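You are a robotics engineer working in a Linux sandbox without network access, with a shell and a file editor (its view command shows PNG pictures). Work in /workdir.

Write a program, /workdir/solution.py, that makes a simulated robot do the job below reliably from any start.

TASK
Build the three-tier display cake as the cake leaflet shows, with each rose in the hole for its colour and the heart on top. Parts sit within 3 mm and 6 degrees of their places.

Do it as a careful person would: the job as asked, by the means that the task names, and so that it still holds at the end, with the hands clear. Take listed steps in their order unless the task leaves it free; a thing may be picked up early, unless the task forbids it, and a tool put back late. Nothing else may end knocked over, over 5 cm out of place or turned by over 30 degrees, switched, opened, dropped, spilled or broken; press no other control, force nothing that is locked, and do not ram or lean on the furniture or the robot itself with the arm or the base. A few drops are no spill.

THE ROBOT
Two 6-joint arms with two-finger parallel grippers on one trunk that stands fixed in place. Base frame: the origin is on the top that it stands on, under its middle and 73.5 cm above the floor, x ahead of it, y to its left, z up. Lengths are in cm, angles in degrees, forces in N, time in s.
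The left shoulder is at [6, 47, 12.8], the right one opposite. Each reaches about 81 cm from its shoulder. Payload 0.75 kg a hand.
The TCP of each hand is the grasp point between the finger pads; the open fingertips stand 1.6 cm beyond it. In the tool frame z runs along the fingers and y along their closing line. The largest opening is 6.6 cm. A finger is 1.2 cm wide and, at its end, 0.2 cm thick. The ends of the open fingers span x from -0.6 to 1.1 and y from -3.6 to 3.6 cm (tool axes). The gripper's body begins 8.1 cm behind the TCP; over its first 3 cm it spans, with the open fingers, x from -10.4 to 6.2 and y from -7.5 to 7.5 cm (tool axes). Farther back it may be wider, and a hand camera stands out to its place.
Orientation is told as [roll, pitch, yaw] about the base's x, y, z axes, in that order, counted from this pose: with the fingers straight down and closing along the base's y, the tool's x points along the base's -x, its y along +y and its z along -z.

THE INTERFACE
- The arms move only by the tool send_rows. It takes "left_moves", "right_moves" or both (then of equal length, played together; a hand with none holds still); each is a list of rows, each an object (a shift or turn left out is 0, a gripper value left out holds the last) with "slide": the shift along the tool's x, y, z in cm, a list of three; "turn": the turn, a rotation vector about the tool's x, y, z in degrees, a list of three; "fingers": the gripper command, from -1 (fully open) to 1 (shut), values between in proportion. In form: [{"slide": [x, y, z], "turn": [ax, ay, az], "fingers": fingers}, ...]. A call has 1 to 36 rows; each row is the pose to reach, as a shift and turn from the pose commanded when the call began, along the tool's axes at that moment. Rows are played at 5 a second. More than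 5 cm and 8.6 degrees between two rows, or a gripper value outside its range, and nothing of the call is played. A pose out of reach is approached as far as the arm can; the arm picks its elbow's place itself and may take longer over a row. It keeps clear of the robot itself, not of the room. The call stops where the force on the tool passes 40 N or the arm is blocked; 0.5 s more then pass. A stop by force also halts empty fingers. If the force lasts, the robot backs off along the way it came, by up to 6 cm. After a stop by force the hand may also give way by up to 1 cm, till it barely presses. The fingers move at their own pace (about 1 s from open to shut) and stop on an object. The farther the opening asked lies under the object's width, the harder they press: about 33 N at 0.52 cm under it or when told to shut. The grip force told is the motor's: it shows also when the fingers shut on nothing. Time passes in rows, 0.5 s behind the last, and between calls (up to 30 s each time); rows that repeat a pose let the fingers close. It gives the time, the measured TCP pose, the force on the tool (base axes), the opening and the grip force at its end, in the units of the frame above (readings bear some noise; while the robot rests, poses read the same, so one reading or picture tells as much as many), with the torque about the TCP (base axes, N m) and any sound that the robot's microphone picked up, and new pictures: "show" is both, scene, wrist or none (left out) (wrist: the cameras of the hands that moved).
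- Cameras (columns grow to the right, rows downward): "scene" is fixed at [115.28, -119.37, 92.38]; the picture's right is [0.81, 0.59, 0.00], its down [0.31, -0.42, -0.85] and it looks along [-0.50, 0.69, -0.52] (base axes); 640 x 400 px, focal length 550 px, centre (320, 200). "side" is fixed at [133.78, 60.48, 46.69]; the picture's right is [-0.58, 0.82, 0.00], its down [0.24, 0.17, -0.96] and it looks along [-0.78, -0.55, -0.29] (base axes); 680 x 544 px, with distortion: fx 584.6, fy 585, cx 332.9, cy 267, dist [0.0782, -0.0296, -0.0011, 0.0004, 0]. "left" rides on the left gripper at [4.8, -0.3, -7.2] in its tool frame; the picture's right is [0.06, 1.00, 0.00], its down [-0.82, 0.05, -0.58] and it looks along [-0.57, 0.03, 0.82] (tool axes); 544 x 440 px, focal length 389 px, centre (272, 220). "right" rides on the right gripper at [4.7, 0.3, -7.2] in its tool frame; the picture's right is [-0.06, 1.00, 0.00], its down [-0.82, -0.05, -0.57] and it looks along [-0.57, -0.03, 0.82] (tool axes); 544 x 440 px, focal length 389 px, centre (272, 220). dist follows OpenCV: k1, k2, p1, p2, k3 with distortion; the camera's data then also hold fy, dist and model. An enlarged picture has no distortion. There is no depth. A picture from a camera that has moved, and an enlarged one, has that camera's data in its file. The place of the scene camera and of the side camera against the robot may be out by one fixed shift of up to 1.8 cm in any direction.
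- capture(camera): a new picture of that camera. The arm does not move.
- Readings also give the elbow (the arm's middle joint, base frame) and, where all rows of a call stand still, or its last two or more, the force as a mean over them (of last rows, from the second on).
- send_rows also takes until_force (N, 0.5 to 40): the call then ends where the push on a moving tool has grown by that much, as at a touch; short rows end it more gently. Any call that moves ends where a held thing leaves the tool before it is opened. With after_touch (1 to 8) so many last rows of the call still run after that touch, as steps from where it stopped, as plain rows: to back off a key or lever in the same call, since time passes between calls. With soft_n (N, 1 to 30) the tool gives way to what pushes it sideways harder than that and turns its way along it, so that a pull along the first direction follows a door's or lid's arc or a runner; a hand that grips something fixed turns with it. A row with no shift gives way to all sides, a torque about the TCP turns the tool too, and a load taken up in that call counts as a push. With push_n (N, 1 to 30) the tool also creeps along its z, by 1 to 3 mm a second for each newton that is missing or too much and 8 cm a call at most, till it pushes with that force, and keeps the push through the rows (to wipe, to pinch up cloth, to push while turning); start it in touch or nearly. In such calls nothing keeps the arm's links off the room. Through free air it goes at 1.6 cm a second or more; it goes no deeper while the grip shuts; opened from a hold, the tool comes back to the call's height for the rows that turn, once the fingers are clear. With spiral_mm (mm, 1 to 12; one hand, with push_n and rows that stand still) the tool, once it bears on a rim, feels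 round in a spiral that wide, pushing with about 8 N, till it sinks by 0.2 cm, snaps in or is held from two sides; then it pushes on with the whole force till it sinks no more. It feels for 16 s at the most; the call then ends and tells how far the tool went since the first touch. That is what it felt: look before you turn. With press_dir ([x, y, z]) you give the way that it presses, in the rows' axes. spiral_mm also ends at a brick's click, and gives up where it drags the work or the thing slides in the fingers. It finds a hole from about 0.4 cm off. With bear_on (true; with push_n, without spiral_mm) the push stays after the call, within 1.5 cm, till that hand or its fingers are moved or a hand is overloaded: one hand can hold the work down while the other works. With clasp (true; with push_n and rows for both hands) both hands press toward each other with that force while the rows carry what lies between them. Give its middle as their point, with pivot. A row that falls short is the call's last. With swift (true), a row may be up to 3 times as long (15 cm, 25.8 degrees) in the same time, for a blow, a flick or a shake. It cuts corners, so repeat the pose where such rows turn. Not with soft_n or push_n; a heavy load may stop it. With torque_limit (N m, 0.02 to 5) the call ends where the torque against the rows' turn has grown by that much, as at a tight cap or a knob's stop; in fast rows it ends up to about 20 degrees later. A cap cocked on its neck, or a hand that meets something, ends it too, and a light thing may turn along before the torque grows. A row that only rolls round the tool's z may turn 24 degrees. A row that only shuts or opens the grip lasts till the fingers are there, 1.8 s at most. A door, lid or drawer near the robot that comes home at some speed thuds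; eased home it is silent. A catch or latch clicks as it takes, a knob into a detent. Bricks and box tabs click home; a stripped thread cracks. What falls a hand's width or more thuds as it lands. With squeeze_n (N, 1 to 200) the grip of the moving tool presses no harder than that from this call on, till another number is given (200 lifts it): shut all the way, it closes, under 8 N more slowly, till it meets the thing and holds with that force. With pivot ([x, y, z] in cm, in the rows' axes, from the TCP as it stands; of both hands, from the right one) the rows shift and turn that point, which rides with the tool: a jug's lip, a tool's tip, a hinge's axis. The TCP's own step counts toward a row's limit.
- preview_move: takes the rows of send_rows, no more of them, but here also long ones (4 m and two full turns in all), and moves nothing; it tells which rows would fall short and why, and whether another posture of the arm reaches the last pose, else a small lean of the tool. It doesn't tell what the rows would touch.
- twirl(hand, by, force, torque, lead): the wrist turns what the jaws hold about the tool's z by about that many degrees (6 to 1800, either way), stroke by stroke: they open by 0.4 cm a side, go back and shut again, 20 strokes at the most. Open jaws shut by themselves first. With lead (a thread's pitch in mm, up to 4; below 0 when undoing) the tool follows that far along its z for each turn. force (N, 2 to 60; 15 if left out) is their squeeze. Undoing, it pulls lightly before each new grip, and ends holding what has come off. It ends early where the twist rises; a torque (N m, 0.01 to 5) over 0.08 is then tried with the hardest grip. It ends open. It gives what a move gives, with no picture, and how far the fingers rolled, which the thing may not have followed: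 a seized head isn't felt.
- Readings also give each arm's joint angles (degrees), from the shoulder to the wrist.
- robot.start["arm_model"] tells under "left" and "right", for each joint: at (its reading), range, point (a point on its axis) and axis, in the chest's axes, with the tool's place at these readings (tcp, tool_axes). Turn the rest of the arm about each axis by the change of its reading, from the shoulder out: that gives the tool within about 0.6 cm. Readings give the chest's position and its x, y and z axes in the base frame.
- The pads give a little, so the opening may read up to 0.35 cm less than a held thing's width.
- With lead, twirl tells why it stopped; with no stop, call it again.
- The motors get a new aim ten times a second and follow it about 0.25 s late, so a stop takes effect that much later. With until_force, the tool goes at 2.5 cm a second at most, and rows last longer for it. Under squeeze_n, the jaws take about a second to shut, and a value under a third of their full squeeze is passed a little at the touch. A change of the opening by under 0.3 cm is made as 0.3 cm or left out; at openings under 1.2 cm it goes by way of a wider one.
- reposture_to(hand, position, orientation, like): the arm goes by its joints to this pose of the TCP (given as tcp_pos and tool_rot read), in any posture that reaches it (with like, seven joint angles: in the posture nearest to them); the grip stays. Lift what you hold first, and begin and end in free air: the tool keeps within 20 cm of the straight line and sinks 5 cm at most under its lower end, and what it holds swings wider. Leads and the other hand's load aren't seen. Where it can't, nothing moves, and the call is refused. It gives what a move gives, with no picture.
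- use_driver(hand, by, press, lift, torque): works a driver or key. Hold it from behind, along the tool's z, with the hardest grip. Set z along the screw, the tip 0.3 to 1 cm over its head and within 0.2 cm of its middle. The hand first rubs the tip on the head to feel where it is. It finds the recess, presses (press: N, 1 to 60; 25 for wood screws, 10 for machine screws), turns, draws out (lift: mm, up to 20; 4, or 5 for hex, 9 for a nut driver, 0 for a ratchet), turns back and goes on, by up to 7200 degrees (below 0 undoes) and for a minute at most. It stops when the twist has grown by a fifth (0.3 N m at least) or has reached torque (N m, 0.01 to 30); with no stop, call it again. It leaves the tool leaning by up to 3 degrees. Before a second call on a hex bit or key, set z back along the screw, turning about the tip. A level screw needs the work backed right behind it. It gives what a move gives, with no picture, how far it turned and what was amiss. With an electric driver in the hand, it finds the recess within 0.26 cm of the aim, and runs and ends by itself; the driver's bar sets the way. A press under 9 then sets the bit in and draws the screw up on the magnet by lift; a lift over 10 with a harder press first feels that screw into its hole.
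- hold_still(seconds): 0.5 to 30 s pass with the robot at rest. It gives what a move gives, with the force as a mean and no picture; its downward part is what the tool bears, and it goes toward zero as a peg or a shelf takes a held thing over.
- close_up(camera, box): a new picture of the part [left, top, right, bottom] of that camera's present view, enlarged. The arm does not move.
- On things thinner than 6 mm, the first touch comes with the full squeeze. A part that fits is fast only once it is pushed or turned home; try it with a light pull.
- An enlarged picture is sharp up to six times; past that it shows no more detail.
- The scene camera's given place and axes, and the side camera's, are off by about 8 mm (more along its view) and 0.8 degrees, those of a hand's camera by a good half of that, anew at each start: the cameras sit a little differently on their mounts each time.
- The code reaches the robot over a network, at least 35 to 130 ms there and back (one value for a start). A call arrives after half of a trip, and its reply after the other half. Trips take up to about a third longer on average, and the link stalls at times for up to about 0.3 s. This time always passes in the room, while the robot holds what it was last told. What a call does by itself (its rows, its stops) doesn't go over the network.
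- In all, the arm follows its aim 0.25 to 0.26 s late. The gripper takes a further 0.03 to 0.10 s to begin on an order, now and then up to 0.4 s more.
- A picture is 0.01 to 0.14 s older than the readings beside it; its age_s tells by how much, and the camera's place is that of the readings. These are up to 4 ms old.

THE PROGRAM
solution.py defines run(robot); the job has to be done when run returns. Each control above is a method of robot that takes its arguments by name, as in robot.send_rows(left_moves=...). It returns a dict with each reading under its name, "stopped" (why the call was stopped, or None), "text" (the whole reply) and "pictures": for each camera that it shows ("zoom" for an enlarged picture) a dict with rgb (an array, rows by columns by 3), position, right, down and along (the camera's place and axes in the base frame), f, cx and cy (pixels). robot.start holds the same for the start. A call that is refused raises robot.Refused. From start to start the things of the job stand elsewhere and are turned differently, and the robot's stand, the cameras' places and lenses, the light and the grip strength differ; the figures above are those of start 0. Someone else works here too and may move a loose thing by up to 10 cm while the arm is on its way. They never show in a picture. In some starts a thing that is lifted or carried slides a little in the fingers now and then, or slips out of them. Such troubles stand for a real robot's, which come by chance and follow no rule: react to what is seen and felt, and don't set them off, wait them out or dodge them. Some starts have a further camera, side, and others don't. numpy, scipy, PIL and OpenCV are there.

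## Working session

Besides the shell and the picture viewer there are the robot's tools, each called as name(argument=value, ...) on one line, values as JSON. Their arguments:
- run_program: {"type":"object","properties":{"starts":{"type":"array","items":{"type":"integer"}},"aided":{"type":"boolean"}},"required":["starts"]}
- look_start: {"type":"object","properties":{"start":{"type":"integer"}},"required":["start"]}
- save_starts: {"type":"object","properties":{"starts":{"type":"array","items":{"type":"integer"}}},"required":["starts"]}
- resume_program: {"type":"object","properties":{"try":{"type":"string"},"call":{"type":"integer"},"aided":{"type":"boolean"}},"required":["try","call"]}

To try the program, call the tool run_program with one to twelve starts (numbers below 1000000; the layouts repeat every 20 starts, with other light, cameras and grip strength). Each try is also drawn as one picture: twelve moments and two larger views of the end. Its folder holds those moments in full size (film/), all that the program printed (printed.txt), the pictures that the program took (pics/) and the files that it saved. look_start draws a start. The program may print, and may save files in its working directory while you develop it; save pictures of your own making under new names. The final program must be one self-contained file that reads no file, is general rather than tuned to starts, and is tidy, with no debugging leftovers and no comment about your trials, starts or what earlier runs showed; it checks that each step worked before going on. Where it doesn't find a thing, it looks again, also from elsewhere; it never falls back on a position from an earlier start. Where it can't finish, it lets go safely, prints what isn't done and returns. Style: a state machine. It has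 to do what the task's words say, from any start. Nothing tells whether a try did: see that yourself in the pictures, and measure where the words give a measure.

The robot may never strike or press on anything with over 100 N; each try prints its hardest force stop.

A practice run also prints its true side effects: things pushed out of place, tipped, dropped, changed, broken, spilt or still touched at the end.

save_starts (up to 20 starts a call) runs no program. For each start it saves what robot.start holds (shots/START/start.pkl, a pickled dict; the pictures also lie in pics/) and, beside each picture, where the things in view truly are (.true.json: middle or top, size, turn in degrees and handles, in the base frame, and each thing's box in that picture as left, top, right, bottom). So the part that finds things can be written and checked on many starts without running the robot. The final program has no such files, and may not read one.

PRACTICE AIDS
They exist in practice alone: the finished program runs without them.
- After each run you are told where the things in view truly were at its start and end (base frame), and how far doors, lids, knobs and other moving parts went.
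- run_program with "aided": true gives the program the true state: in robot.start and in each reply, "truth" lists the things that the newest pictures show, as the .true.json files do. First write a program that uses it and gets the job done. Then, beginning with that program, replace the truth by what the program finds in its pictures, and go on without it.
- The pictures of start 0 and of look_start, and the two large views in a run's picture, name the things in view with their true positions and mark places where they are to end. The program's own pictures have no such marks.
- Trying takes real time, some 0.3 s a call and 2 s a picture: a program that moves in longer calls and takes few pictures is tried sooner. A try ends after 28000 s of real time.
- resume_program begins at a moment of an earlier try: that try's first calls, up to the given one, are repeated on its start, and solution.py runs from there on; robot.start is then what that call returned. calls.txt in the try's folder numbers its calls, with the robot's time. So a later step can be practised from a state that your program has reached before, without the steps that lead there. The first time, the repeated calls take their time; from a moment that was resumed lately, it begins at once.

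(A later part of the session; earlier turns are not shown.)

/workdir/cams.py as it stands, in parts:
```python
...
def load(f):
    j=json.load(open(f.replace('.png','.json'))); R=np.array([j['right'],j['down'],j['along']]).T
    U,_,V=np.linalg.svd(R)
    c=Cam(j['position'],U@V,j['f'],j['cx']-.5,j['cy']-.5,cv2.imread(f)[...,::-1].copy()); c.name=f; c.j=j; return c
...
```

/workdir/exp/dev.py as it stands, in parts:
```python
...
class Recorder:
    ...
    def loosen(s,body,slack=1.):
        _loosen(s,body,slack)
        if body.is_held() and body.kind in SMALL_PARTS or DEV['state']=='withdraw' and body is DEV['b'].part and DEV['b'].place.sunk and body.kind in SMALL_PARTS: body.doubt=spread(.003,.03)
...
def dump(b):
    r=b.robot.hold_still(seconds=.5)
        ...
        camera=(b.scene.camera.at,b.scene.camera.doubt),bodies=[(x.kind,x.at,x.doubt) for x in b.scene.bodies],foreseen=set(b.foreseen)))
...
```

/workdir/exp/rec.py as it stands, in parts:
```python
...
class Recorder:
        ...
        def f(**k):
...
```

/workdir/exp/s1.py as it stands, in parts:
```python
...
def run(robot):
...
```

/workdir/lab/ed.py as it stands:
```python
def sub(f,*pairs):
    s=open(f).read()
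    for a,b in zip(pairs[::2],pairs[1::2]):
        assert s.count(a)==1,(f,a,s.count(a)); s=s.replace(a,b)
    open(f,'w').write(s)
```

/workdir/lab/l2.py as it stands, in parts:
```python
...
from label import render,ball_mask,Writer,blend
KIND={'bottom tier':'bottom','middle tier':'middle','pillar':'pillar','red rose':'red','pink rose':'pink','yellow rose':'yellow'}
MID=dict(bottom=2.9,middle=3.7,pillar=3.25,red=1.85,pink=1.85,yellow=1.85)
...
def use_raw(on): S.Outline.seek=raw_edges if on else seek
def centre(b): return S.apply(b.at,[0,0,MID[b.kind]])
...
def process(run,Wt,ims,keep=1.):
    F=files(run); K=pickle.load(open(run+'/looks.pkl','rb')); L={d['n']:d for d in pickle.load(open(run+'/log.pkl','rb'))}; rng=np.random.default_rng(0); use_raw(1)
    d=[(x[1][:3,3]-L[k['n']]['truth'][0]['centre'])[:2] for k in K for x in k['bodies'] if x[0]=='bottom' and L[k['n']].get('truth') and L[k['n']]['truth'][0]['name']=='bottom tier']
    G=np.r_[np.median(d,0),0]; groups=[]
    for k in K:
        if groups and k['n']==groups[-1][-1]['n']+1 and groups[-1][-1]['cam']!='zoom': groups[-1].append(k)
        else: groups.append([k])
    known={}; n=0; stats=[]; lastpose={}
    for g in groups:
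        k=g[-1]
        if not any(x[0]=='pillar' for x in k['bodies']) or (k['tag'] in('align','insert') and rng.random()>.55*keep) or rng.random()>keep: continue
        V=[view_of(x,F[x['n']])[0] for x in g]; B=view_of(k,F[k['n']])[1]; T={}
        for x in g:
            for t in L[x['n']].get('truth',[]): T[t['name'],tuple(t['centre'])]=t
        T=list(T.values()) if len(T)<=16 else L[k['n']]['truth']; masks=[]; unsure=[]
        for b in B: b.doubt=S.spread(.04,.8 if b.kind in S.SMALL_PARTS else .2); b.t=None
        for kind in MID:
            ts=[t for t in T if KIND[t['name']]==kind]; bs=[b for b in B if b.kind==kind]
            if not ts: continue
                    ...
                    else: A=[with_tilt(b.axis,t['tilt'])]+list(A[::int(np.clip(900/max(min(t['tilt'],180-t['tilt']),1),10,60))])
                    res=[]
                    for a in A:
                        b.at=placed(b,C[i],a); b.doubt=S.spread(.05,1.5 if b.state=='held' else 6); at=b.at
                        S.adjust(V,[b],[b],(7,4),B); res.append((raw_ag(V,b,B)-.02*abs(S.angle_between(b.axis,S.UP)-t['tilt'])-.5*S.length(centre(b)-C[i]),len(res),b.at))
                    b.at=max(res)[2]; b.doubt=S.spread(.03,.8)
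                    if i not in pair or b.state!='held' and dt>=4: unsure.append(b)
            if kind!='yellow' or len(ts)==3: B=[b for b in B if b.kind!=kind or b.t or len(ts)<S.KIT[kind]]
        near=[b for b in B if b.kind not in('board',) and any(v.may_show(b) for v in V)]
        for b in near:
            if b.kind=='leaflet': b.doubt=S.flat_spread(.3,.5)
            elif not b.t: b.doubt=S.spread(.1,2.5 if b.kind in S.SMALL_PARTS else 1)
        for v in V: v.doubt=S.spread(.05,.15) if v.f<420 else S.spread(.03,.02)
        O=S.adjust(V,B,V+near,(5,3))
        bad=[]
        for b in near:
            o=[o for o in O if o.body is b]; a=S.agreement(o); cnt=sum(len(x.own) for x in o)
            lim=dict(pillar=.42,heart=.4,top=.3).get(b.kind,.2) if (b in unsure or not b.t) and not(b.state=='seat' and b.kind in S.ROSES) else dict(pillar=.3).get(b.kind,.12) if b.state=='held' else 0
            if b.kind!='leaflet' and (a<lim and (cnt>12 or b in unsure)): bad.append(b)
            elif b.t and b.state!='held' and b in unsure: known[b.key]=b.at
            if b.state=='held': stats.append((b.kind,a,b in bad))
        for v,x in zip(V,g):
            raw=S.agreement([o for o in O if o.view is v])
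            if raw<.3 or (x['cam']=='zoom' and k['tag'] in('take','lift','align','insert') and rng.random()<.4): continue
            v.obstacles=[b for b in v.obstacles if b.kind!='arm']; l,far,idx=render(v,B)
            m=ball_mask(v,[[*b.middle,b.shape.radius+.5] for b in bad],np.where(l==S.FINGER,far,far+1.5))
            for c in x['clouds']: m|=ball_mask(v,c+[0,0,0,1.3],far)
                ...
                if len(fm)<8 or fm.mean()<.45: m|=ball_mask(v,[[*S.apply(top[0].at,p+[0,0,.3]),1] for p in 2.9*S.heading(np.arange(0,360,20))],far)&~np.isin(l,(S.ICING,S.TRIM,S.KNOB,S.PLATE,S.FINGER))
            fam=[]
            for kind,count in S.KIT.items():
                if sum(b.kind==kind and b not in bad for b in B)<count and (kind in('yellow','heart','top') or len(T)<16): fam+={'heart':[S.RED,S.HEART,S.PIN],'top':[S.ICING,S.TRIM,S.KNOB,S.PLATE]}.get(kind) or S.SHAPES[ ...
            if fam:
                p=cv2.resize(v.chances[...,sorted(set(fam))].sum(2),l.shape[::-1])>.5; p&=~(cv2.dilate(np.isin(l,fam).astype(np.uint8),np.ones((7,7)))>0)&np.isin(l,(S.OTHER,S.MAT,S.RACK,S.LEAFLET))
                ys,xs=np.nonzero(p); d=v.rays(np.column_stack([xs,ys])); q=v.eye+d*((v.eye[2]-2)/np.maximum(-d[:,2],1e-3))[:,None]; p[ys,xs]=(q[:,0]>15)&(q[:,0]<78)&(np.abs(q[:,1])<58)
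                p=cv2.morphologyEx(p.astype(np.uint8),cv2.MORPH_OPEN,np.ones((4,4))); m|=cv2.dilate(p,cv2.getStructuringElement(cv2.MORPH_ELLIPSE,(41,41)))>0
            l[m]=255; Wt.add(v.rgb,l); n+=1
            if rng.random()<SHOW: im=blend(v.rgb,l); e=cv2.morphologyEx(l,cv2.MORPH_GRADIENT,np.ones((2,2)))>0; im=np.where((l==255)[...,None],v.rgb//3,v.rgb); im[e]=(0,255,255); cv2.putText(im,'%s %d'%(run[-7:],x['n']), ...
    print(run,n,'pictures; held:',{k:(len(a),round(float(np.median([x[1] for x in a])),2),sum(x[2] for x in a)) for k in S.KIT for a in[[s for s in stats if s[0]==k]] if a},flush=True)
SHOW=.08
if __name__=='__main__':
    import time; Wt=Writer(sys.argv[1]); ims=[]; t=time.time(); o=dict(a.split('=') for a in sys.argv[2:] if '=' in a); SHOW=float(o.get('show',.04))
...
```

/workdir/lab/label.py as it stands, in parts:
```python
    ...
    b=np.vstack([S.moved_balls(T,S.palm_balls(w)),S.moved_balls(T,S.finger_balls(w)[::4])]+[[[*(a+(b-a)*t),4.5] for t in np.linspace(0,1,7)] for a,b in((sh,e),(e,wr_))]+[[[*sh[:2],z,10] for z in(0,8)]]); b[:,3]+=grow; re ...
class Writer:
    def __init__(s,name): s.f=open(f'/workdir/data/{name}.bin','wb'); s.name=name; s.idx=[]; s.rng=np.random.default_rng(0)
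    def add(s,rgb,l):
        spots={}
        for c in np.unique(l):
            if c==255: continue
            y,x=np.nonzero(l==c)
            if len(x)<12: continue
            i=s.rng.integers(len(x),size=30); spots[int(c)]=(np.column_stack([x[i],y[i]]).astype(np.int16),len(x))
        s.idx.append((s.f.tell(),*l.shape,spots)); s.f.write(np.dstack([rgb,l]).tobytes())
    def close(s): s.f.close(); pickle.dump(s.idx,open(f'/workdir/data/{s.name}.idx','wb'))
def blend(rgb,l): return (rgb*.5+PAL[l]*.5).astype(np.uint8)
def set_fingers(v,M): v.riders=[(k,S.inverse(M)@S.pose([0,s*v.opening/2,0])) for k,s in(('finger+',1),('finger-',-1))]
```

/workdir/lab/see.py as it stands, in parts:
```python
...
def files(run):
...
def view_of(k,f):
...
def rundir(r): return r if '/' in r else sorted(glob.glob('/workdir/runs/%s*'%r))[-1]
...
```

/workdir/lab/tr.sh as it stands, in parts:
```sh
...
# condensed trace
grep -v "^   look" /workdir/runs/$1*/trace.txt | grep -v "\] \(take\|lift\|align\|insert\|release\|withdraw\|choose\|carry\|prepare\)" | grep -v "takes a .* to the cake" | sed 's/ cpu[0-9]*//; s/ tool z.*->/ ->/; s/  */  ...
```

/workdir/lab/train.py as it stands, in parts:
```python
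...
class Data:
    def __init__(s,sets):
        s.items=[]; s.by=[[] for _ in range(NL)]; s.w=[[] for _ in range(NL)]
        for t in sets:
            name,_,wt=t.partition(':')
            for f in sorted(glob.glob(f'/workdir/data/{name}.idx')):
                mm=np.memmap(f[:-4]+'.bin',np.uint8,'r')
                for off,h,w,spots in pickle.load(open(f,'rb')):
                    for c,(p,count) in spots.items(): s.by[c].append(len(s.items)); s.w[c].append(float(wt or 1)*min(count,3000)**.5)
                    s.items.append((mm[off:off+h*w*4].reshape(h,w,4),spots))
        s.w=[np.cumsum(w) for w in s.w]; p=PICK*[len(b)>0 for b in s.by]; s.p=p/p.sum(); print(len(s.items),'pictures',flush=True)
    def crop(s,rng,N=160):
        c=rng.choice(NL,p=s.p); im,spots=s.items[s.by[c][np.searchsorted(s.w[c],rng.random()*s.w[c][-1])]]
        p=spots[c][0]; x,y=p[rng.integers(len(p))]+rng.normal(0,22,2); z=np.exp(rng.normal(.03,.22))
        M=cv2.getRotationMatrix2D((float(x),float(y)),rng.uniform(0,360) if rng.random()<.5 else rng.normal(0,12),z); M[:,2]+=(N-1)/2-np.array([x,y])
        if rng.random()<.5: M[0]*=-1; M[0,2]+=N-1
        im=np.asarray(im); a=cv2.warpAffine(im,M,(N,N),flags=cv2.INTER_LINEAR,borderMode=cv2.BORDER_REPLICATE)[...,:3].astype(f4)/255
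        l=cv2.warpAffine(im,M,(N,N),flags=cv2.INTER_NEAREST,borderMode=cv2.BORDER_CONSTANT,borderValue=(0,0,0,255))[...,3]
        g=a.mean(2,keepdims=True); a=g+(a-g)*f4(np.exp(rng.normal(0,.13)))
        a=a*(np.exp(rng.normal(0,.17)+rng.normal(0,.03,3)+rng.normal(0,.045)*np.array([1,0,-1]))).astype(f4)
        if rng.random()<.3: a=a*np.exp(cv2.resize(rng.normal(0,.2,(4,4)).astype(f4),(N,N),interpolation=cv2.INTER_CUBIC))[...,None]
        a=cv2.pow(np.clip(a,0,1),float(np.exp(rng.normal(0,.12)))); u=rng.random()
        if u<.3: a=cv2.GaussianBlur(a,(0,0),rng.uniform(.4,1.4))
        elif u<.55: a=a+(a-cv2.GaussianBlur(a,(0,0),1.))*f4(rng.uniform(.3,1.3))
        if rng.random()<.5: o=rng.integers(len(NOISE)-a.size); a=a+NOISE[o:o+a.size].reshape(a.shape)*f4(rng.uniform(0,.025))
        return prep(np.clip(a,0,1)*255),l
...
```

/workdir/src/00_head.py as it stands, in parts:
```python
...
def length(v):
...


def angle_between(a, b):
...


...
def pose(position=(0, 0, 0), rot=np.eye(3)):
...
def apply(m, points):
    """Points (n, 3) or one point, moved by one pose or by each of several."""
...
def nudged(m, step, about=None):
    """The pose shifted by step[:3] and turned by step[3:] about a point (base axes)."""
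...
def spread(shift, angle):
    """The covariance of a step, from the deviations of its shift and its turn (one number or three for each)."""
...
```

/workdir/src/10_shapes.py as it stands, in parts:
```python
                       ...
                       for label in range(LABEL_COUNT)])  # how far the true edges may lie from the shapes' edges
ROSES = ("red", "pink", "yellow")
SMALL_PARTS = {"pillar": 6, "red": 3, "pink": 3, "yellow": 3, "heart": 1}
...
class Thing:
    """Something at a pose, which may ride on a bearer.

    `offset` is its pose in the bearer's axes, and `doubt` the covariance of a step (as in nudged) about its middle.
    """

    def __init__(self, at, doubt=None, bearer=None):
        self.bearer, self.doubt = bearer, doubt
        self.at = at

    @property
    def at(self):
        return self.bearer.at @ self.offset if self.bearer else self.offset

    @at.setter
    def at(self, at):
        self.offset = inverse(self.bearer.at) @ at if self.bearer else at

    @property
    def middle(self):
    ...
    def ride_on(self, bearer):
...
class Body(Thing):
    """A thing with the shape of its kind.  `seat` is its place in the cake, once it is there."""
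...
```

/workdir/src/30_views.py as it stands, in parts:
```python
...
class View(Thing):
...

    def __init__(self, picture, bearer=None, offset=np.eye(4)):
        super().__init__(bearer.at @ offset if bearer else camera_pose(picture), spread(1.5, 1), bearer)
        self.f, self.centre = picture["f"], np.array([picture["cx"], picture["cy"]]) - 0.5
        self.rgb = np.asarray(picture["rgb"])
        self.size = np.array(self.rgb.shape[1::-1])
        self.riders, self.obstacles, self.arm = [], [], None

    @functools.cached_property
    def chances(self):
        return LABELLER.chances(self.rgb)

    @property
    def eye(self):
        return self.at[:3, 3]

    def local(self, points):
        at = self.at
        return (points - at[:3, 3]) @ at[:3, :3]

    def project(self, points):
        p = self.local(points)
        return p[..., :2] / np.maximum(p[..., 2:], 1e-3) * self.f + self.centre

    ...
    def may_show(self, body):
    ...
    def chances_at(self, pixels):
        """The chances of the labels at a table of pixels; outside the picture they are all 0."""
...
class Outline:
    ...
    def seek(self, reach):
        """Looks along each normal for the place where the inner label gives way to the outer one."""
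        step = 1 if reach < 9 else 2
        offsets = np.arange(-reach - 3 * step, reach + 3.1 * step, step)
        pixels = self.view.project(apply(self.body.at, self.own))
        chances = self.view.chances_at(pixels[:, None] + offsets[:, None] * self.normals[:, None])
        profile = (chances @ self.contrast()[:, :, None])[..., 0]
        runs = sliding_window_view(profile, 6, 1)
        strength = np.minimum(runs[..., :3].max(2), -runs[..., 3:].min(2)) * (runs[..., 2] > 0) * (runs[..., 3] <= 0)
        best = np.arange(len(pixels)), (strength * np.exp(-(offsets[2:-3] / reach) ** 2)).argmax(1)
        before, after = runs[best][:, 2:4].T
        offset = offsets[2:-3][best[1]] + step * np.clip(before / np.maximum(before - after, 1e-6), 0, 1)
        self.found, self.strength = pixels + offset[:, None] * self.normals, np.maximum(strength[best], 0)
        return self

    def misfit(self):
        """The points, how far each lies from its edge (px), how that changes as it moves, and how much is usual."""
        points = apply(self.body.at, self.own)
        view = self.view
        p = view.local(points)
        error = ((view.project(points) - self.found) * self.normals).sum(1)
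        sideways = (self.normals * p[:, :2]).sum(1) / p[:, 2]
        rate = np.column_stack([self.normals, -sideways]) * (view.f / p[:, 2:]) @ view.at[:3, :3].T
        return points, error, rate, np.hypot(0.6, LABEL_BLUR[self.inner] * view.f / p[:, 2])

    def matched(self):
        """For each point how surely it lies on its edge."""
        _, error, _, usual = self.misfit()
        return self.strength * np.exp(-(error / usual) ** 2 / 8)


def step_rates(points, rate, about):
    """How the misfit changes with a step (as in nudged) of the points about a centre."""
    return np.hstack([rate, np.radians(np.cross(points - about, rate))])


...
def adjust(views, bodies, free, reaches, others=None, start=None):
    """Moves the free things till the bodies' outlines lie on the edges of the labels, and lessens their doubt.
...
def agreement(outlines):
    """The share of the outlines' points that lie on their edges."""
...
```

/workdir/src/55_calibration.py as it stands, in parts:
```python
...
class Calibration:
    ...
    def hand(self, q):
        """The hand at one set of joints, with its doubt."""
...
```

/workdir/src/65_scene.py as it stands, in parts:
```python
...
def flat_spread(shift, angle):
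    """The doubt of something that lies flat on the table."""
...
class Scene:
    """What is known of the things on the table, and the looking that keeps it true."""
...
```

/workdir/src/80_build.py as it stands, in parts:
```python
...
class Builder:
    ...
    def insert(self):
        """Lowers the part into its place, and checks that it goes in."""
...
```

View /workdir/v/a.png

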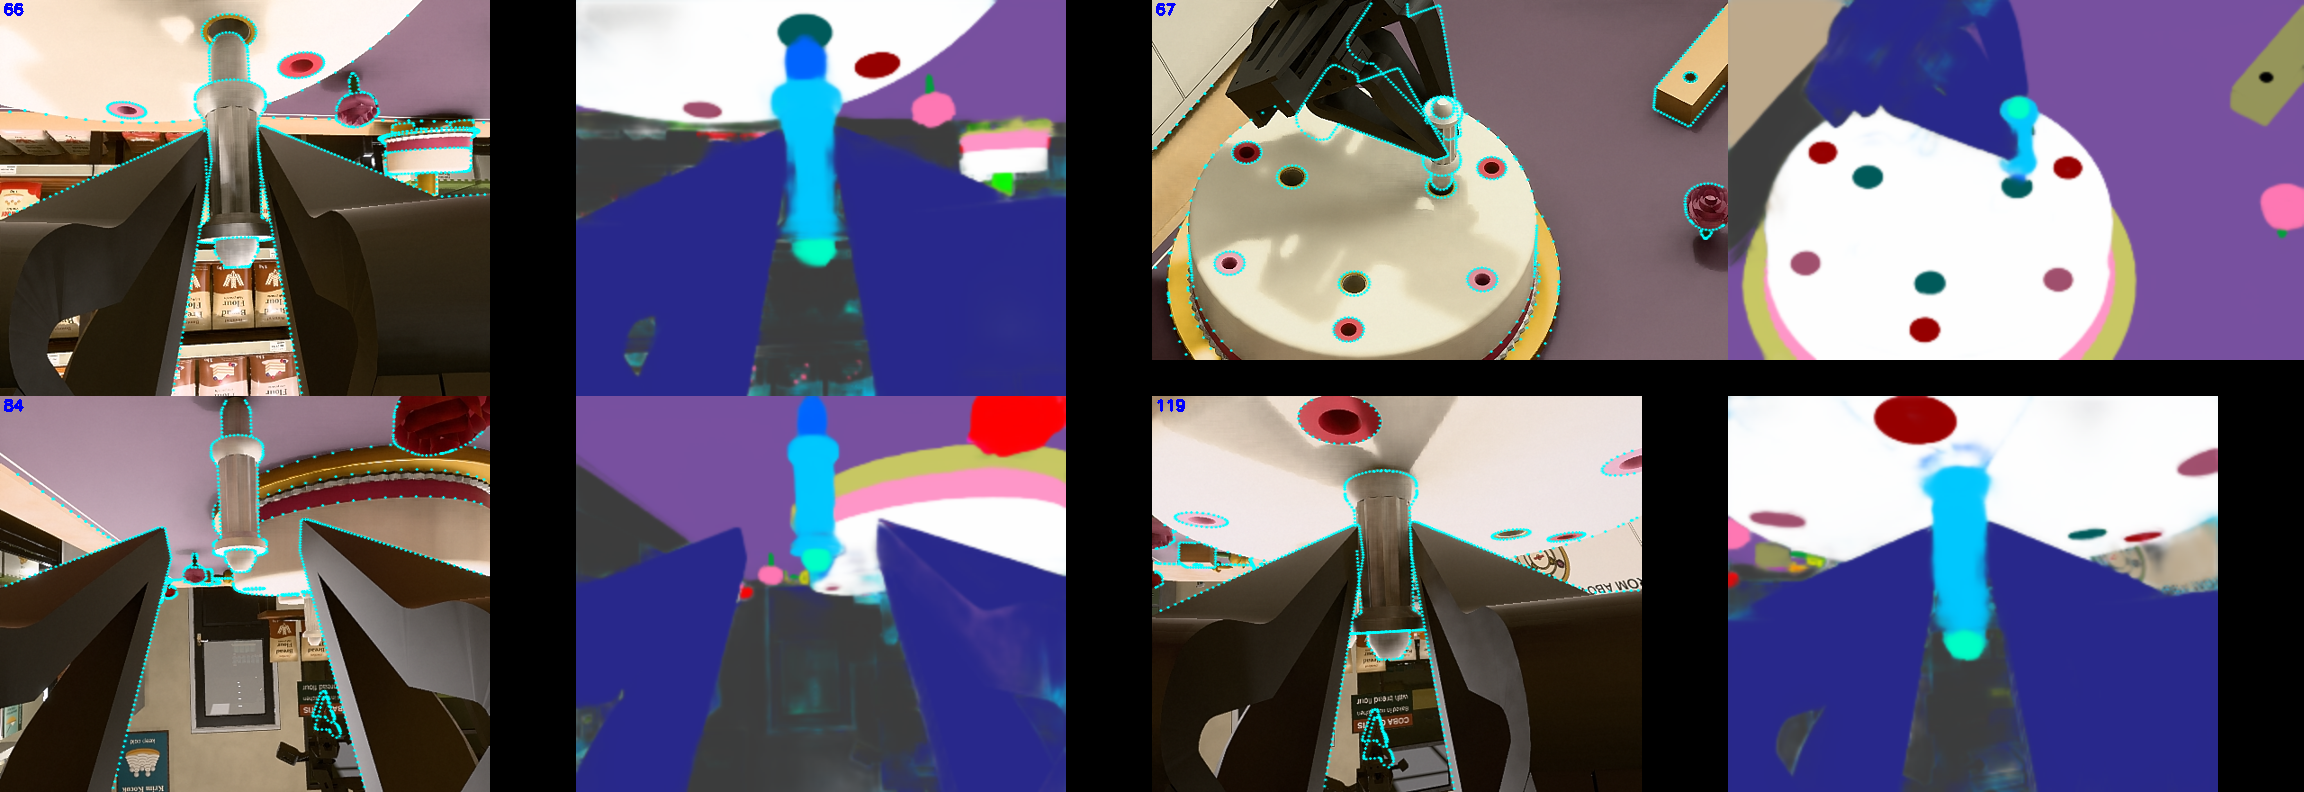

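```bash
cd /workdir && python3 - <<'E'
import sys,re; sys.path.insert(0,'lab')
from ed import sub
s=open('lab/label.py').read(); a=s.index('class Writer'); b=s.index('def blend')
s=s[:a]+'''class Writer:
    def __init__(s,name): s.name=name; s.k=0; s.f=None; s.rng=np.random.default_rng(0)
    def add(s,rgb,l,tag=''):
        if not s.f: s.f=open(f'/workdir/data/{s.name}_{s.k}.bin','wb'); s.idx=[]
        spots={}
        for c in np.unique(l):
            if c==255: continue
            y,x=np.nonzero(l==c)
            if len(x)<12: continue
            i=s.rng.integers(len(x),size=24); spots[int(c)]=(np.column_stack([x[i],y[i]]).astype(np.int16).tobytes(),len(x))
        j=cv2.imencode('.jpg',np.ascontiguousarray(rgb[...,::-1]),[cv2.IMWRITE_JPEG_QUALITY,96,cv2.IMWRITE_JPEG_SAMPLING_FACTOR,cv2.IMWRITE_JPEG_SAMPLING_FACTOR_444])[1].tobytes(); p=cv2.imencode('.png',l)[1].tobytes()
        s.idx.append((s.f.tell(),len(j),len(p),spots,tag)); s.f.write(j+p)
        if s.f.tell()>35e6: s.close()
    def close(s):
        if s.f: s.f.close(); pickle.dump(s.idx,open(f'/workdir/data/{s.name}_{s.k}.idx','wb')); s.f=None; s.k+=1
'''+s[b:]
open('lab/label.py','w').write(s)
sub('lab/l2.py',"G=np.r_[np.median(d,0),0]; groups=[]","G=np.r_[np.median(d[8:50],0),0]; groups=[]; first=next((k for k in K if any(x[0]=='pillar' for x in k['bodies'])),K[-1])\n    for k in K:\n        k['early']=k['n']<first['n']\n        if k['early']: k['bodies']=first['bodies']",
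"(k['tag'] in('align','insert') and rng.random()>.55*keep) or rng.random()>keep: continue","not k['early'] and rng.random()>keep*min(1,CAP.get(k['tag'],99)/sum(x[-1]['tag']==k['tag'] for x in groups)): continue",
"        near=[b for b in B if b.kind not in('board',) and any(v.may_show(b) for v in V)]\n","""        near=[b for b in B if any(v.may_show(b) for v in V)]
        if k['tag'] in('survey','verify','inspect'):
            for v in V: v.doubt=S.spread(.3,.6) if v.f<420 else S.spread(.1,.1)
            use_raw(0); S.adjust(V,B,V,(10,6,4)); use_raw(1)
""",
"            if b.kind=='leaflet': b.doubt=S.flat_spread(.3,.5)\n","            if b.kind=='leaflet': b.doubt=S.flat_spread(.3,.5)\n            elif b.kind=='board': b.doubt=S.flat_spread(.08,.1)\n",
"if b.kind!='leaflet' and (a<lim","if b.kind not in('leaflet','board') and (a<lim",
"Wt.add(v.rgb,l); n+=1","Wt.add(v.rgb,l,'%s %d %s %s'%(run.split('/')[-1],x['n'],k['tag'],x['cam'])); n+=1",
"SHOW=.08\n","SHOW=.08; CAP=dict(survey=60,align=16,insert=26,carry=18,take=16)\n")
sub('lab/train.py',"for off,h,w,spots in pickle.load(open(f,'rb')):","for off,h,w,spots,tag in pickle.load(open(f,'rb')):",
"glob.glob(f'/workdir/data/{name}.idx')","glob.glob(f'/workdir/data/{name}_*.idx')",
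"s.items.append((mm[off:off+h*w*4].reshape(h,w,4),spots))","s.items.append(((mm[off:off+h],mm[off+h:off+h+w]),spots))",
"p=spots[c][0]; x,y","p=np.frombuffer(spots[c][0],np.int16).reshape(-1,2); x,y",
"im=np.asarray(im); a=cv2.warpAffine(im,M,(N,N),flags=cv2.INTER_LINEAR,borderMode=cv2.BORDER_REPLICATE)[...,:3]","a=cv2.warpAffine(cv2.imdecode(np.asarray(im[0]),1),M,(N,N),flags=cv2.INTER_LINEAR,borderMode=cv2.BORDER_REPLICATE)[...,::-1]",
"l=cv2.warpAffine(im,M,(N,N),flags=cv2.INTER_NEAREST,borderMode=cv2.BORDER_CONSTANT,borderValue=(0,0,0,255))[...,3]","l=cv2.warpAffine(cv2.imdecode(np.asarray(im[1]),0),M,(N,N),flags=cv2.INTER_NEAREST,borderMode=cv2.BORDER_CONSTANT,borderValue=255)")
E
(nohup python3 lab/l2.py d18a 018_start101 018_start103 018_start111 018_start105 show=.015 > /tmp/l2a.log 2>&1 &) ; (nohup python3 lab/l2.py d18b 018_start108 018_start113 018_start114 018_start115 show=.015 > /tmp/l2b.log 2>&1 &)
for s in 108 101; do grep -v "^   look \[[0-9]*\]\( . fit [0-9.]* hand [0-9./]*\)\?$" runs/018_start$s/trace.txt | grep -v "takes a\|\] \(choose\|release\|take\|lift\)" | sed 's/ cpu[0-9]*//; s/ tool z.*->/ ->/; s/  */ /g' | uniq -c | cut -c6-150 | head -90 | tail -n +12; break; done; sleep 20; cat /tmp/l2a.log
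```

```text
 1  look [81, 82] r fit 0.59 hand 0.03/0.1 | part a 0.36 d[-0.19 -0.08 0.01] 2 | to target [-0.17 -0.13 1.97] tilt 2.2
 1  look [93, 94] r fit 0.61 hand 0.03/0.1 | part a 0.41 d[ 0.02 0.01 -0.02] 0 | to target [ 0.15 -0.07 2.34] tilt 1.1
 1  look [104, 105] r fit 0.63 hand 0.02/0.1 | part a 0.42 d[-0.01 0.01 0.01] 0 | to target [-0. 0.03 2.28] tilt 1.4
 1 [105 t160] insert
 1  look [107, 108] r fit 0.57 hand 0.02/0.2 | part a 0.31 d[-0.02 -0.02 -0.01] 1 | to target [-0.02 0.01 1.12] tilt 0.8
 1  look [110, 111] r fit 0.50 hand 0.06/0.3 | part a 0.34 d[-0.1 -0.11 -0.05] 1 | to target [-0.11 -0.04 -0.01] tilt 2.4
 1 [112 t168] withdraw
 1  look [114, 115] r fit 0.63 hand 0.05/0.2 | part a 0.52 d[ 0.18 0.06 -0.01] 6 | to place [ 0.06 -0. -0.01] tilt 0.6
 1 The pillar sits in its place.
 1 [116 t172] approach pillar [ 66.02 -22.05 4.45] axis [-0.03 0.01 1. ] -> [48.09 -8.88 5.22] safety 2.00 w 1.8
 1  look [118, 119] r fit 0.63 hand 0.02/0.1 | part a 0.56 d[-0.1 0.07 0.03] 1
 1  look [121, 122] r fit 0.61 hand 0.02/0.1 | part a 0.57 d[ 0. -0.02 0. ] 0
 1  look [128, 129] r fit 0.49 hand 0.03/0.1 | part a 0.43 d[-0.03 -0.06 -0. ] 0 | in hand [ 0.08 -0.02 0.07 0.24 0.16 -0.33] w 1.40
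 1 [129 t188] carry
 1  look [131, 132] r fit 0.61 hand 0.05/0.2 | part a 0.38 d[-0.03 0.01 0.06] 1 | to target [-0.27 0.08 3.44] tilt 1.0
 1 [132 t193] align
 1  look [138, 139] r fit 0.61 hand 0.04/0.2 | part a 0.38 d[-0.09 0.08 -0.03] 1 | to target [-0.06 0.08 2.16] tilt 1.0
 1  look [142, 143] r fit 0.62 hand 0.05/0.2 | part a 0.40 d[ 0.09 -0.06 0.02] 2 | to target [ 0.04 -0.02 2.19] tilt 0.6
 1 [143 t204] insert
 1  look [145, 146] r fit 0.59 hand 0.04/0.2 | part a 0.41 d[-0.22 0.12 0.01] 4 | to target [-0.25 0.07 1.11] tilt 3.1
 1  look [149, 150] r fit 0.49 hand 0.03/0.1 | part a 0.37 d[ 0.14 0.01 -0.03] 2 | to target [0.05 0.04 0.21] tilt 2.9
 1 [151 t212] withdraw
 1  look [153, 154] r fit 0.57 hand 0.01/0.2 | part a 0.43 d[ 0.01 0.04 -0.21] 3 | to place [0.07 0.08 0. ] tilt 1.4
 1 The pillar sits in its place.
 1 [155 t217] survey
 2 The pillar is not where it was.
 2 The pink rose is not where it was.
 1 The yellow rose is not where it was.
 1 Not found: pillar
 1 [184 t257] survey
 2 The pillar is not where it was.
 1 The pink rose is not where it was.
 1 The top tier is not where it was.
 1 Not found: pillar, pillar, pillar, pink rose
 1 [205 t302] survey
 1 Not found: pillar, pillar, pillar
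 1 [227 t342] approach pillar [ 34.34 -23.81 4.51] axis [0.01 0. 1. ] -> [54.82 -4.79 5.25] safety 2.00 w 1.8
 1 The top tier is not where it was.
 1  look [229, 230] r fit 0.43 hand 0.03/0.1 | part a 0.57 d[ 0.04 0.01 -0.03] 2
 1  look [232, 233] r fit 0.42 hand 0.06/0.1 | part a 0.49 d[ 0.03 0.01 -0.01] 0
 1  look [238, 239] r fit 0.50 hand 0.02/0.2 | part a 0.34 d[-0.03 -0.01 0.09] 1 | in hand [ 0.04 -0.01 -0.04 0.22 1.8 -0.3 ] w 1.40
 1 [239 t358] carry
 1  look [241, 242] r fit 0.56 hand 0.04/0.2 | part a 0.34 d[ 0.09 -0.05 0.06] 1 | to target [-0.14 0.14 3.78] tilt 1.0
 1 [242 t363] align
 1  look [247, 248] r fit 0.52 hand 0.04/0.3 | part a 0.35 d[ 0.01 0.04 -0.02] 1 | to target [0.06 0.07 2.1 ] tilt 0.7
 1 [248 t370] insert
 1 The pink rose is not where it was.
 1  look [250, 251] r fit 0.49 hand 0.10/0.4 | part a 0.30 d[0.05 0.07 0.04] 1 | to target [0.01 0.05 0.94] tilt 0.9
 1  look [253, 254] r fit 0.41 hand 0.09/0.4 | part a 0.29 d[-0.05 -0.23 -0.07] 2 | to target [-0.06 -0.21 0. ] tilt 2.4
 1 [255 t377] withdraw
 1 The middle tier is not where it was.
 1  look [257, 258] r fit 0.53 hand 0.06/0.3 | part a 0.48 d[-0.23 -0.17 -0.01] 5 | to place [-0. 0.01 -0.01] tilt 0.2
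 1 The pillar sits in its place.
 1 [258 t380] survey
 3 The pillar is not where it was.
 1 The yellow rose is not where it was.
 1 Not found: pillar, pillar, pillar, pillar, pillar, pillar, yellow rose
 1 [274 t400] survey
 1 The heart is not where it was.
 1 Not found: pillar, pillar, pillar, pillar
 1 [294 t430] survey
 1 Not found: pillar, pillar, pillar, pillar
 1 [301 t448] approach pillar [ 43.17 -22.46 4.03] axis [ 0.8 -0.03 0.6 ] -> [47.8 -9.51 5.22] safety 2.00 w 1.8
 1  look [304, 305] r fit 0.78 hand 0.03/0.1 | part a 0.63 d[-0.05 -0.03 0.04] 1
 1  look [307, 308] r fit 0.74 hand 0.03/0.1 | part a 0.63 d[-0.01 -0. 0.01] 0
 1  look [315, 316] r fit 0.61 hand 0.02/0.2 | part a 0.36 d[ 0.12 -0.08 -0.53] 8 | in hand [ 0.07 -0. 0.05 0.29 -8.71 -0.28] w 1.43
 1 [316 t469] carry
 1  MISSED 317 [ 0.67 -0.77 0.52 -0.44 -0.73 -0.8 ] q [ 52.41 16.22 95.76 -40.05 39.28 66.65] err [-0.87 -0.48 -0.06 -0.69 0.5 -0.16] extra [-0.3
 1  look [318, 319] r fit 0.47 hand 0.05/0.2 | part a 0.30 d[-0.34 -0.14 0.07] 5 | to target [ 0.4 -0.96 4.2 ] tilt 4.8
 1 [319 t474] align
 1  MISSED 320 [ 1.4 -0.82 1.44 0.81 -1.61 -1.23] q [ 52.95 16.39 100.2 -54. 34.2 81.08] err [-1.65 -0.87 -0.79 -0.87 0.04 -0.08] extra [-0.6 -0.
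 1  MISSED 321 [ 1.26 -0.89 1.38 0.99 -1.62 -1.32] q [ 53.28 16.58 99.88 -53.75 35.3 81.67] err [-1.55 -1.08 -0.32 -1.24 -0.1 0.59] extra [-0.6 -
 1  MISSED 322 [ 1.26 -0.79 1.36 0.7 -1.84 -0.97] q [ 53.14 16.74 99.49 -52.84 35.17 80.55] err [-1.45 -0.94 -0.39 -1.56 -0.13 0.47] extra [-0.6 
 1  MISSED 323 [ 1.38 -0.92 1.27 0.89 -1.41 -1.25] q [ 53.23 17.1 99. -52.65 36.15 80.61] err [-1.75 -0.89 -0.49 -0.84 -0.23 0.06] extra [-0.6 -1
 1  MISSED 324 [ 1.35 -0.91 1.27 0.51 -1.34 -1.38] q [ 53.49 17.48 98.24 -52.08 37.45 80.32] err [-1.63 -0.76 -0.76 -0.6 0.31 -0.29] extra [-0.6 
 1  MISSED 325 [ 1.16 -0.65 1.31 0.58 -1.49 -0.75] q [ 52.12 15.41 101.74 -52.82 30.88 79.55] err [-1.37 -0.83 -0.67 -0.74 -0.04 -0.37] extra [-0
 1  MISSED 326 [ 1.38 -0.8 1.25 0.88 -1.3 -1.16] q [ 52.38 16.03 100.98 -53.34 32.22 79.29] err [-1.72 -0.73 -0.75 -0.52 -0.2 -0.26] extra [-0.6 
 1  MISSED 327 [ 1.32 -0.92 1.23 0.96 -1.33 -1.66] q [ 53.04 16.47 100.44 -54.19 34.36 81.79] err [-1.63 -0.82 -0.55 -0.86 0.11 0.51] extra [-0.6
 1  MISSED 328 [ 1.26 -0.81 1.24 0.27 -1.93 -0.81] q [ 52.99 16.59 100.08 -53.4 34.35 80.42] err [-1.39 -0.8 -0.36 -1.81 -0.01 0.36] extra [-0.6 
```

```bash
cd /workdir && python3 - <<'E'
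import sys,re; sys.path.insert(0,'lab')
from ed import sub
sub('src/30_views.py','''    @property
    def eye(self):''','''    @functools.cached_property
    def tones(self):
        """The brightness and two colour differences, smoothed a little."""
        mix = np.array([[0.27, 0.27, 0.27], [1.4, 0, -1.4], [0.8, -1.6, 0.8]], np.float32)
        return cv2.GaussianBlur(self.rgb @ mix.T, (0, 0), 0.8)

    @property
    def eye(self):''',
'''        self.found, self.strength = pixels + offset[:, None] * self.normals, np.maximum(strength[best], 0)
        return self
''','''        self.found, self.strength = pixels + offset[:, None] * self.normals, np.maximum(strength[best], 0)
        if reach < 6 and (crisp := np.flatnonzero(np.isin(self.inner, CRISP_LABELS))).size:
            self.sharpen(crisp, pixels[crisp], reach)
        return self

    def sharpen(self, some, pixels, reach):
        """Prefers for some of the points an edge in the picture itself, where the labels allow of one."""
        offsets, normals = np.arange(-reach - 1.5, reach + 1.6, 0.5), self.normals[some, None]
        line = (pixels[:, None] + offsets[:, None] * normals).astype(np.float32)
        along = (normals[..., ::-1] * [1, -1]).astype(np.float32)
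        tones = np.mean([cv2.remap(self.view.tones, line + side * along, None, cv2.INTER_LINEAR, None, cv2.BORDER_REPLICATE)
                         for side in (-1, 0, 1)], 0)
        slope = length(tones[:, 3:-1] - tones[:, 1:-3])
        before, peak, after = slope[:, :-2], slope[:, 1:-1], slope[:, 2:]
        chances, contrast = self.view.chances_at(line), self.contrast()[some, :, None]
        allowed = np.minimum(4 * (chances[:, :-6] @ (contrast > 0)) * (chances[:, 6:] @ (contrast < 0)), 1)[..., 0]
        strength = allowed * np.clip((peak - 1.5) / 5, 0, 1) * (peak > before) * (peak >= after)
        best = np.arange(len(some)), (strength * peak ** 0.3 * np.exp(-(offsets[3:-3] / reach) ** 2)).argmax(1)
        offset = offsets[3:-3][best[1]] + 0.25 * (after - before)[best] / np.maximum((2 * peak - before - after)[best], 1e-6)
        better = strength[best] > 0.5 * self.strength[some]
        self.found[some[better]] = (pixels + offset[:, None] * normals[:, 0])[better]
        self.strength[some] = np.maximum(strength[best], 0.5 * self.strength[some])
''')
sub('src/10_shapes.py','ROSES = (','CRISP_LABELS = [PILLAR, SPIGOT, CAP, FOOT, KNOB, PIN]  # their edges lie in a picture just where the shapes have them\nROSES = (')
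E
cat > lab/t2.py <<'E'
"""in-hand accuracy against the truth"""
from l2 import *
import time
def groups_of(K):
    G=[]
    for k in K:
        if G and k['n']==G[-1][-1]['n']+1 and G[-1][-1]['cam']!='zoom': G[-1].append(k)
        else: G.append([k])
    return G
def cases(r,tags,most=8,upto=1e9,kinds=MID):
    run=rundir(r); F=files(run); K=pickle.load(open(run+'/looks.pkl','rb')); L={d['n']:d for d in pickle.load(open(run+'/log.pkl','rb'))}; out=[]
    for g in groups_of(K):
        k=g[-1]; h=[x for x in k['bodies'] if x[3]=='held']; bot=[x for x in k['bodies'] if x[0]=='bottom']
        if k['tag'] not in tags or k['n']>upto or not h or not bot or h[0][0] not in kinds: continue
        T=[t for x in g for t in L[x['n']].get('truth',[])]; tb=[t for t in T if t['name']=='bottom tier']
        if not tb: continue
        G=np.r_[(bot[0][1][:3,3]-tb[0]['centre'])[:2],0]; c=S.apply(h[0][1],[0,0,MID[h[0][0]]]); ts=[t for t in T if KIND[t['name']]==h[0][0] and S.length(t['centre']+G-c)<1.5]
        if ts: out.append((g,ts[0],tb[0]))
    for i in np.unique(np.linspace(0,len(out)-1,most).astype(int)) if out else ():
        g,t,tb=out[i]; yield run,g,[view_of(x,F[x['n']])[0] for x in g],t,tb
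def trial(g,V,t,tb,rng):
    B=[S.Body(x[0],x[1]) for x in g[-1]['bodies']]; p=[b for b,x in zip(B,g[-1]['bodies']) if x[3]=='held'][0]; bot=[b for b in B if b.kind=='bottom'][0]
    for b,x in zip(B,g[-1]['bodies']):
        if x[3]=='seat': b.ride_on(bot)
    for v,x in zip(V,g): v.bearer=None; v.at=x['at']
    f=[V[0].at@a for _,a in V[0].riders]; hand=S.Thing(S.pose((f[0][:3,3]+f[1][:3,3])/2,f[0][:3,:3]),S.spread(.06,.15)); V[0].ride_on(hand); p.ride_on(hand)
    p.offset=S.nudged(p.offset,rng.normal(0,[.1,.02,.1,.5,3,.5]),S.PAD); S.Scene.loosen(None,p); bot.doubt=S.flat_spread(.07,.4); V[-1].doubt=S.spread(.02,.01)
    O=S.adjust(V,B,[hand,p,bot,V[-1]],REACH); e=centre(p)-bot.at[:3,3]-(np.array(t['centre'])-tb['centre']+[0,0,2.9])
    return *(e@hand.at[:3,:3]),S.angle_between(p.axis,S.UP)-t['tilt'],S.agreement([o for o in O if o.body is p])
if __name__=='__main__':
    o=dict(a.split('=') for a in sys.argv[1:] if '=' in a); R={}; crisp=list(S.CRISP_LABELS); REACH=(12,7,4,3)
    for r in sys.argv[1:]:
        if '=' in r: continue
        for run,g,V,t,tb in cases(r,('align','carry','insert'),int(o.get('most',6)),float(o.get('upto',1e9))):
            for name,c in(('net',[]),('crisp',crisp),('stem',crisp+[S.STEM,S.SOCKET])):
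                S.CRISP_LABELS[:]=c; R.setdefault((KIND[t['name']].replace('pink','red').replace('yellow','red'),name),[]).append(trial(g,V,t,tb,np.random.default_rng(g[0]['n'])))
    for k,a in sorted(R.items()): a=np.array(a); print(k,len(a),'mean',a.mean(0),'sd',a.std(0),'max',np.abs(a).max(0))
E
python3 lab/t2.py 018_start101 018_start103 018_start105 018_start108 018_start111 018_start113 018_start114 018_start115 upto=170; cat /tmp/l2a.log /tmp/l2b.log; python3 - <<'E'
import pickle
L=pickle.load(open('/workdir/runs/017_start20/log.pkl','rb'))
last=None
for d in L[250:270]:
    for t in d.get('truth',[]):
        if t['name']=='pillar' and abs(t['centre'][0]-48)<1.5 and abs(t['centre'][1]+5.6)<1.5 and (t['centre'],t['tilt'])!=last: last=t['centre'],t['tilt']; print(d['n'],last)
E
grep -A16 "^\[233" runs/017_start20/trace.txt | cut -c1-140
```

```text
('pillar', 'crisp') 44 mean [-0.    0.02 -0.02  0.    0.7 ] sd [0.04 0.04 0.04 1.09 0.09] max [0.11 0.09 0.11 6.56 0.83]
('pillar', 'net') 44 mean [ 0.    0.02 -0.03  0.19  0.35] sd [0.06 0.04 0.05 1.27 0.07] max [0.16 0.09 0.12 6.45 0.46]
('pillar', 'stem') 44 mean [-0.    0.03 -0.02 -0.01  0.7 ] sd [0.04 0.04 0.04 1.06 0.09] max [0.11 0.09 0.1  6.35 0.83]
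('red', 'crisp') 2 mean [ 0.03 -0.03 -0.04 -0.53  0.4 ] sd [0.02 0.01 0.   0.28 0.02] max [0.05 0.05 0.04 0.82 0.42]
('red', 'net') 2 mean [ 0.03 -0.03 -0.04 -0.54  0.4 ] sd [0.02 0.01 0.   0.28 0.02] max [0.05 0.05 0.04 0.82 0.42]
('red', 'stem') 2 mean [ 0.06 -0.04 -0.02 -1.86  0.5 ] sd [0.02 0.01 0.   0.35 0.01] max [0.08 0.05 0.02 2.21 0.52]
/workdir/runs/018_start108 127 pictures; held: {'pillar': (34, 0.79, 0)}
250 ([47.8, -5.3, 11.6], 178)
253 ([47.7, -5.4, 10.6], 178)
256 ([47.8, -5.3, 9.6], 177)
259 ([47.7, -5.4, 9.5], 180)
[233 t298 cpu52] choose RESUME 233
The right arm takes a pillar to the cake.
[233 t298 cpu52] approach pillar [ 35.93 -31.48   4.65] axis [0. 0. 1.] tool z [ 0.12  0.76 -0.64] y [-0.99  0.16  0.  ] -> [47.78 -5.97  5.
   look [235, 236] r fit 0.30 hand 0.04/0.1 | part a 0.21 d[0.   0.11 0.11] 0
[236 t302 cpu53] take
   look [238, 239] r fit 0.27 hand 0.03/0.0 | part a 0.19 d[-0.04 -0.01  0.01] 1
[242 t311 cpu53] lift
   look [244, 245] r fit 0.45 hand 0.03/0.1 | part a 0.05 d[0.   0.01 0.02] 0 | in hand [-0.01 -0.    0.03  0.   -1.04 -0.  ] w 1.36
[245 t313 cpu54] carry
   look [247, 248] r fit 0.31 hand 0.01/0.2 | part a 0.02 d[ 0.02  0.   -0.03] 0 | to target [-0.1  -0.14  3.46] tilt 0.4
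[248 t319 cpu55] align
   look [251, 252] r fit 0.25 hand 0.00/0.0 | part a 0.00 d[-0.  0.  0.] 0 | to target [-0.01  0.07  2.12] tilt 0.2
[252 t322 cpu55] insert
   look [254, 255] r fit 0.22 hand 0.00/0.0 | part a 0.00 d[ 0. -0. -0.] 0 | to target [-0.05  0.02  1.1 ] tilt 0.8
   look [257, 258] r fit 0.23 hand 0.00/0.0 | part a 0.00 d[ 0. -0. -0.] 0 | to target [-0.05  0.01  0.1 ] tilt 1.4
[258 t327 cpu57] release
[259 t330 cpu57] withdraw
   look [261, 262] r fit 0.33 hand 0.06/0.2 | part a 0.04 d[-0.  0.  0.] 0 | to place [ 0.01 -0.01 -0.  ] tilt 0.1
The pillar sits in its place.
```

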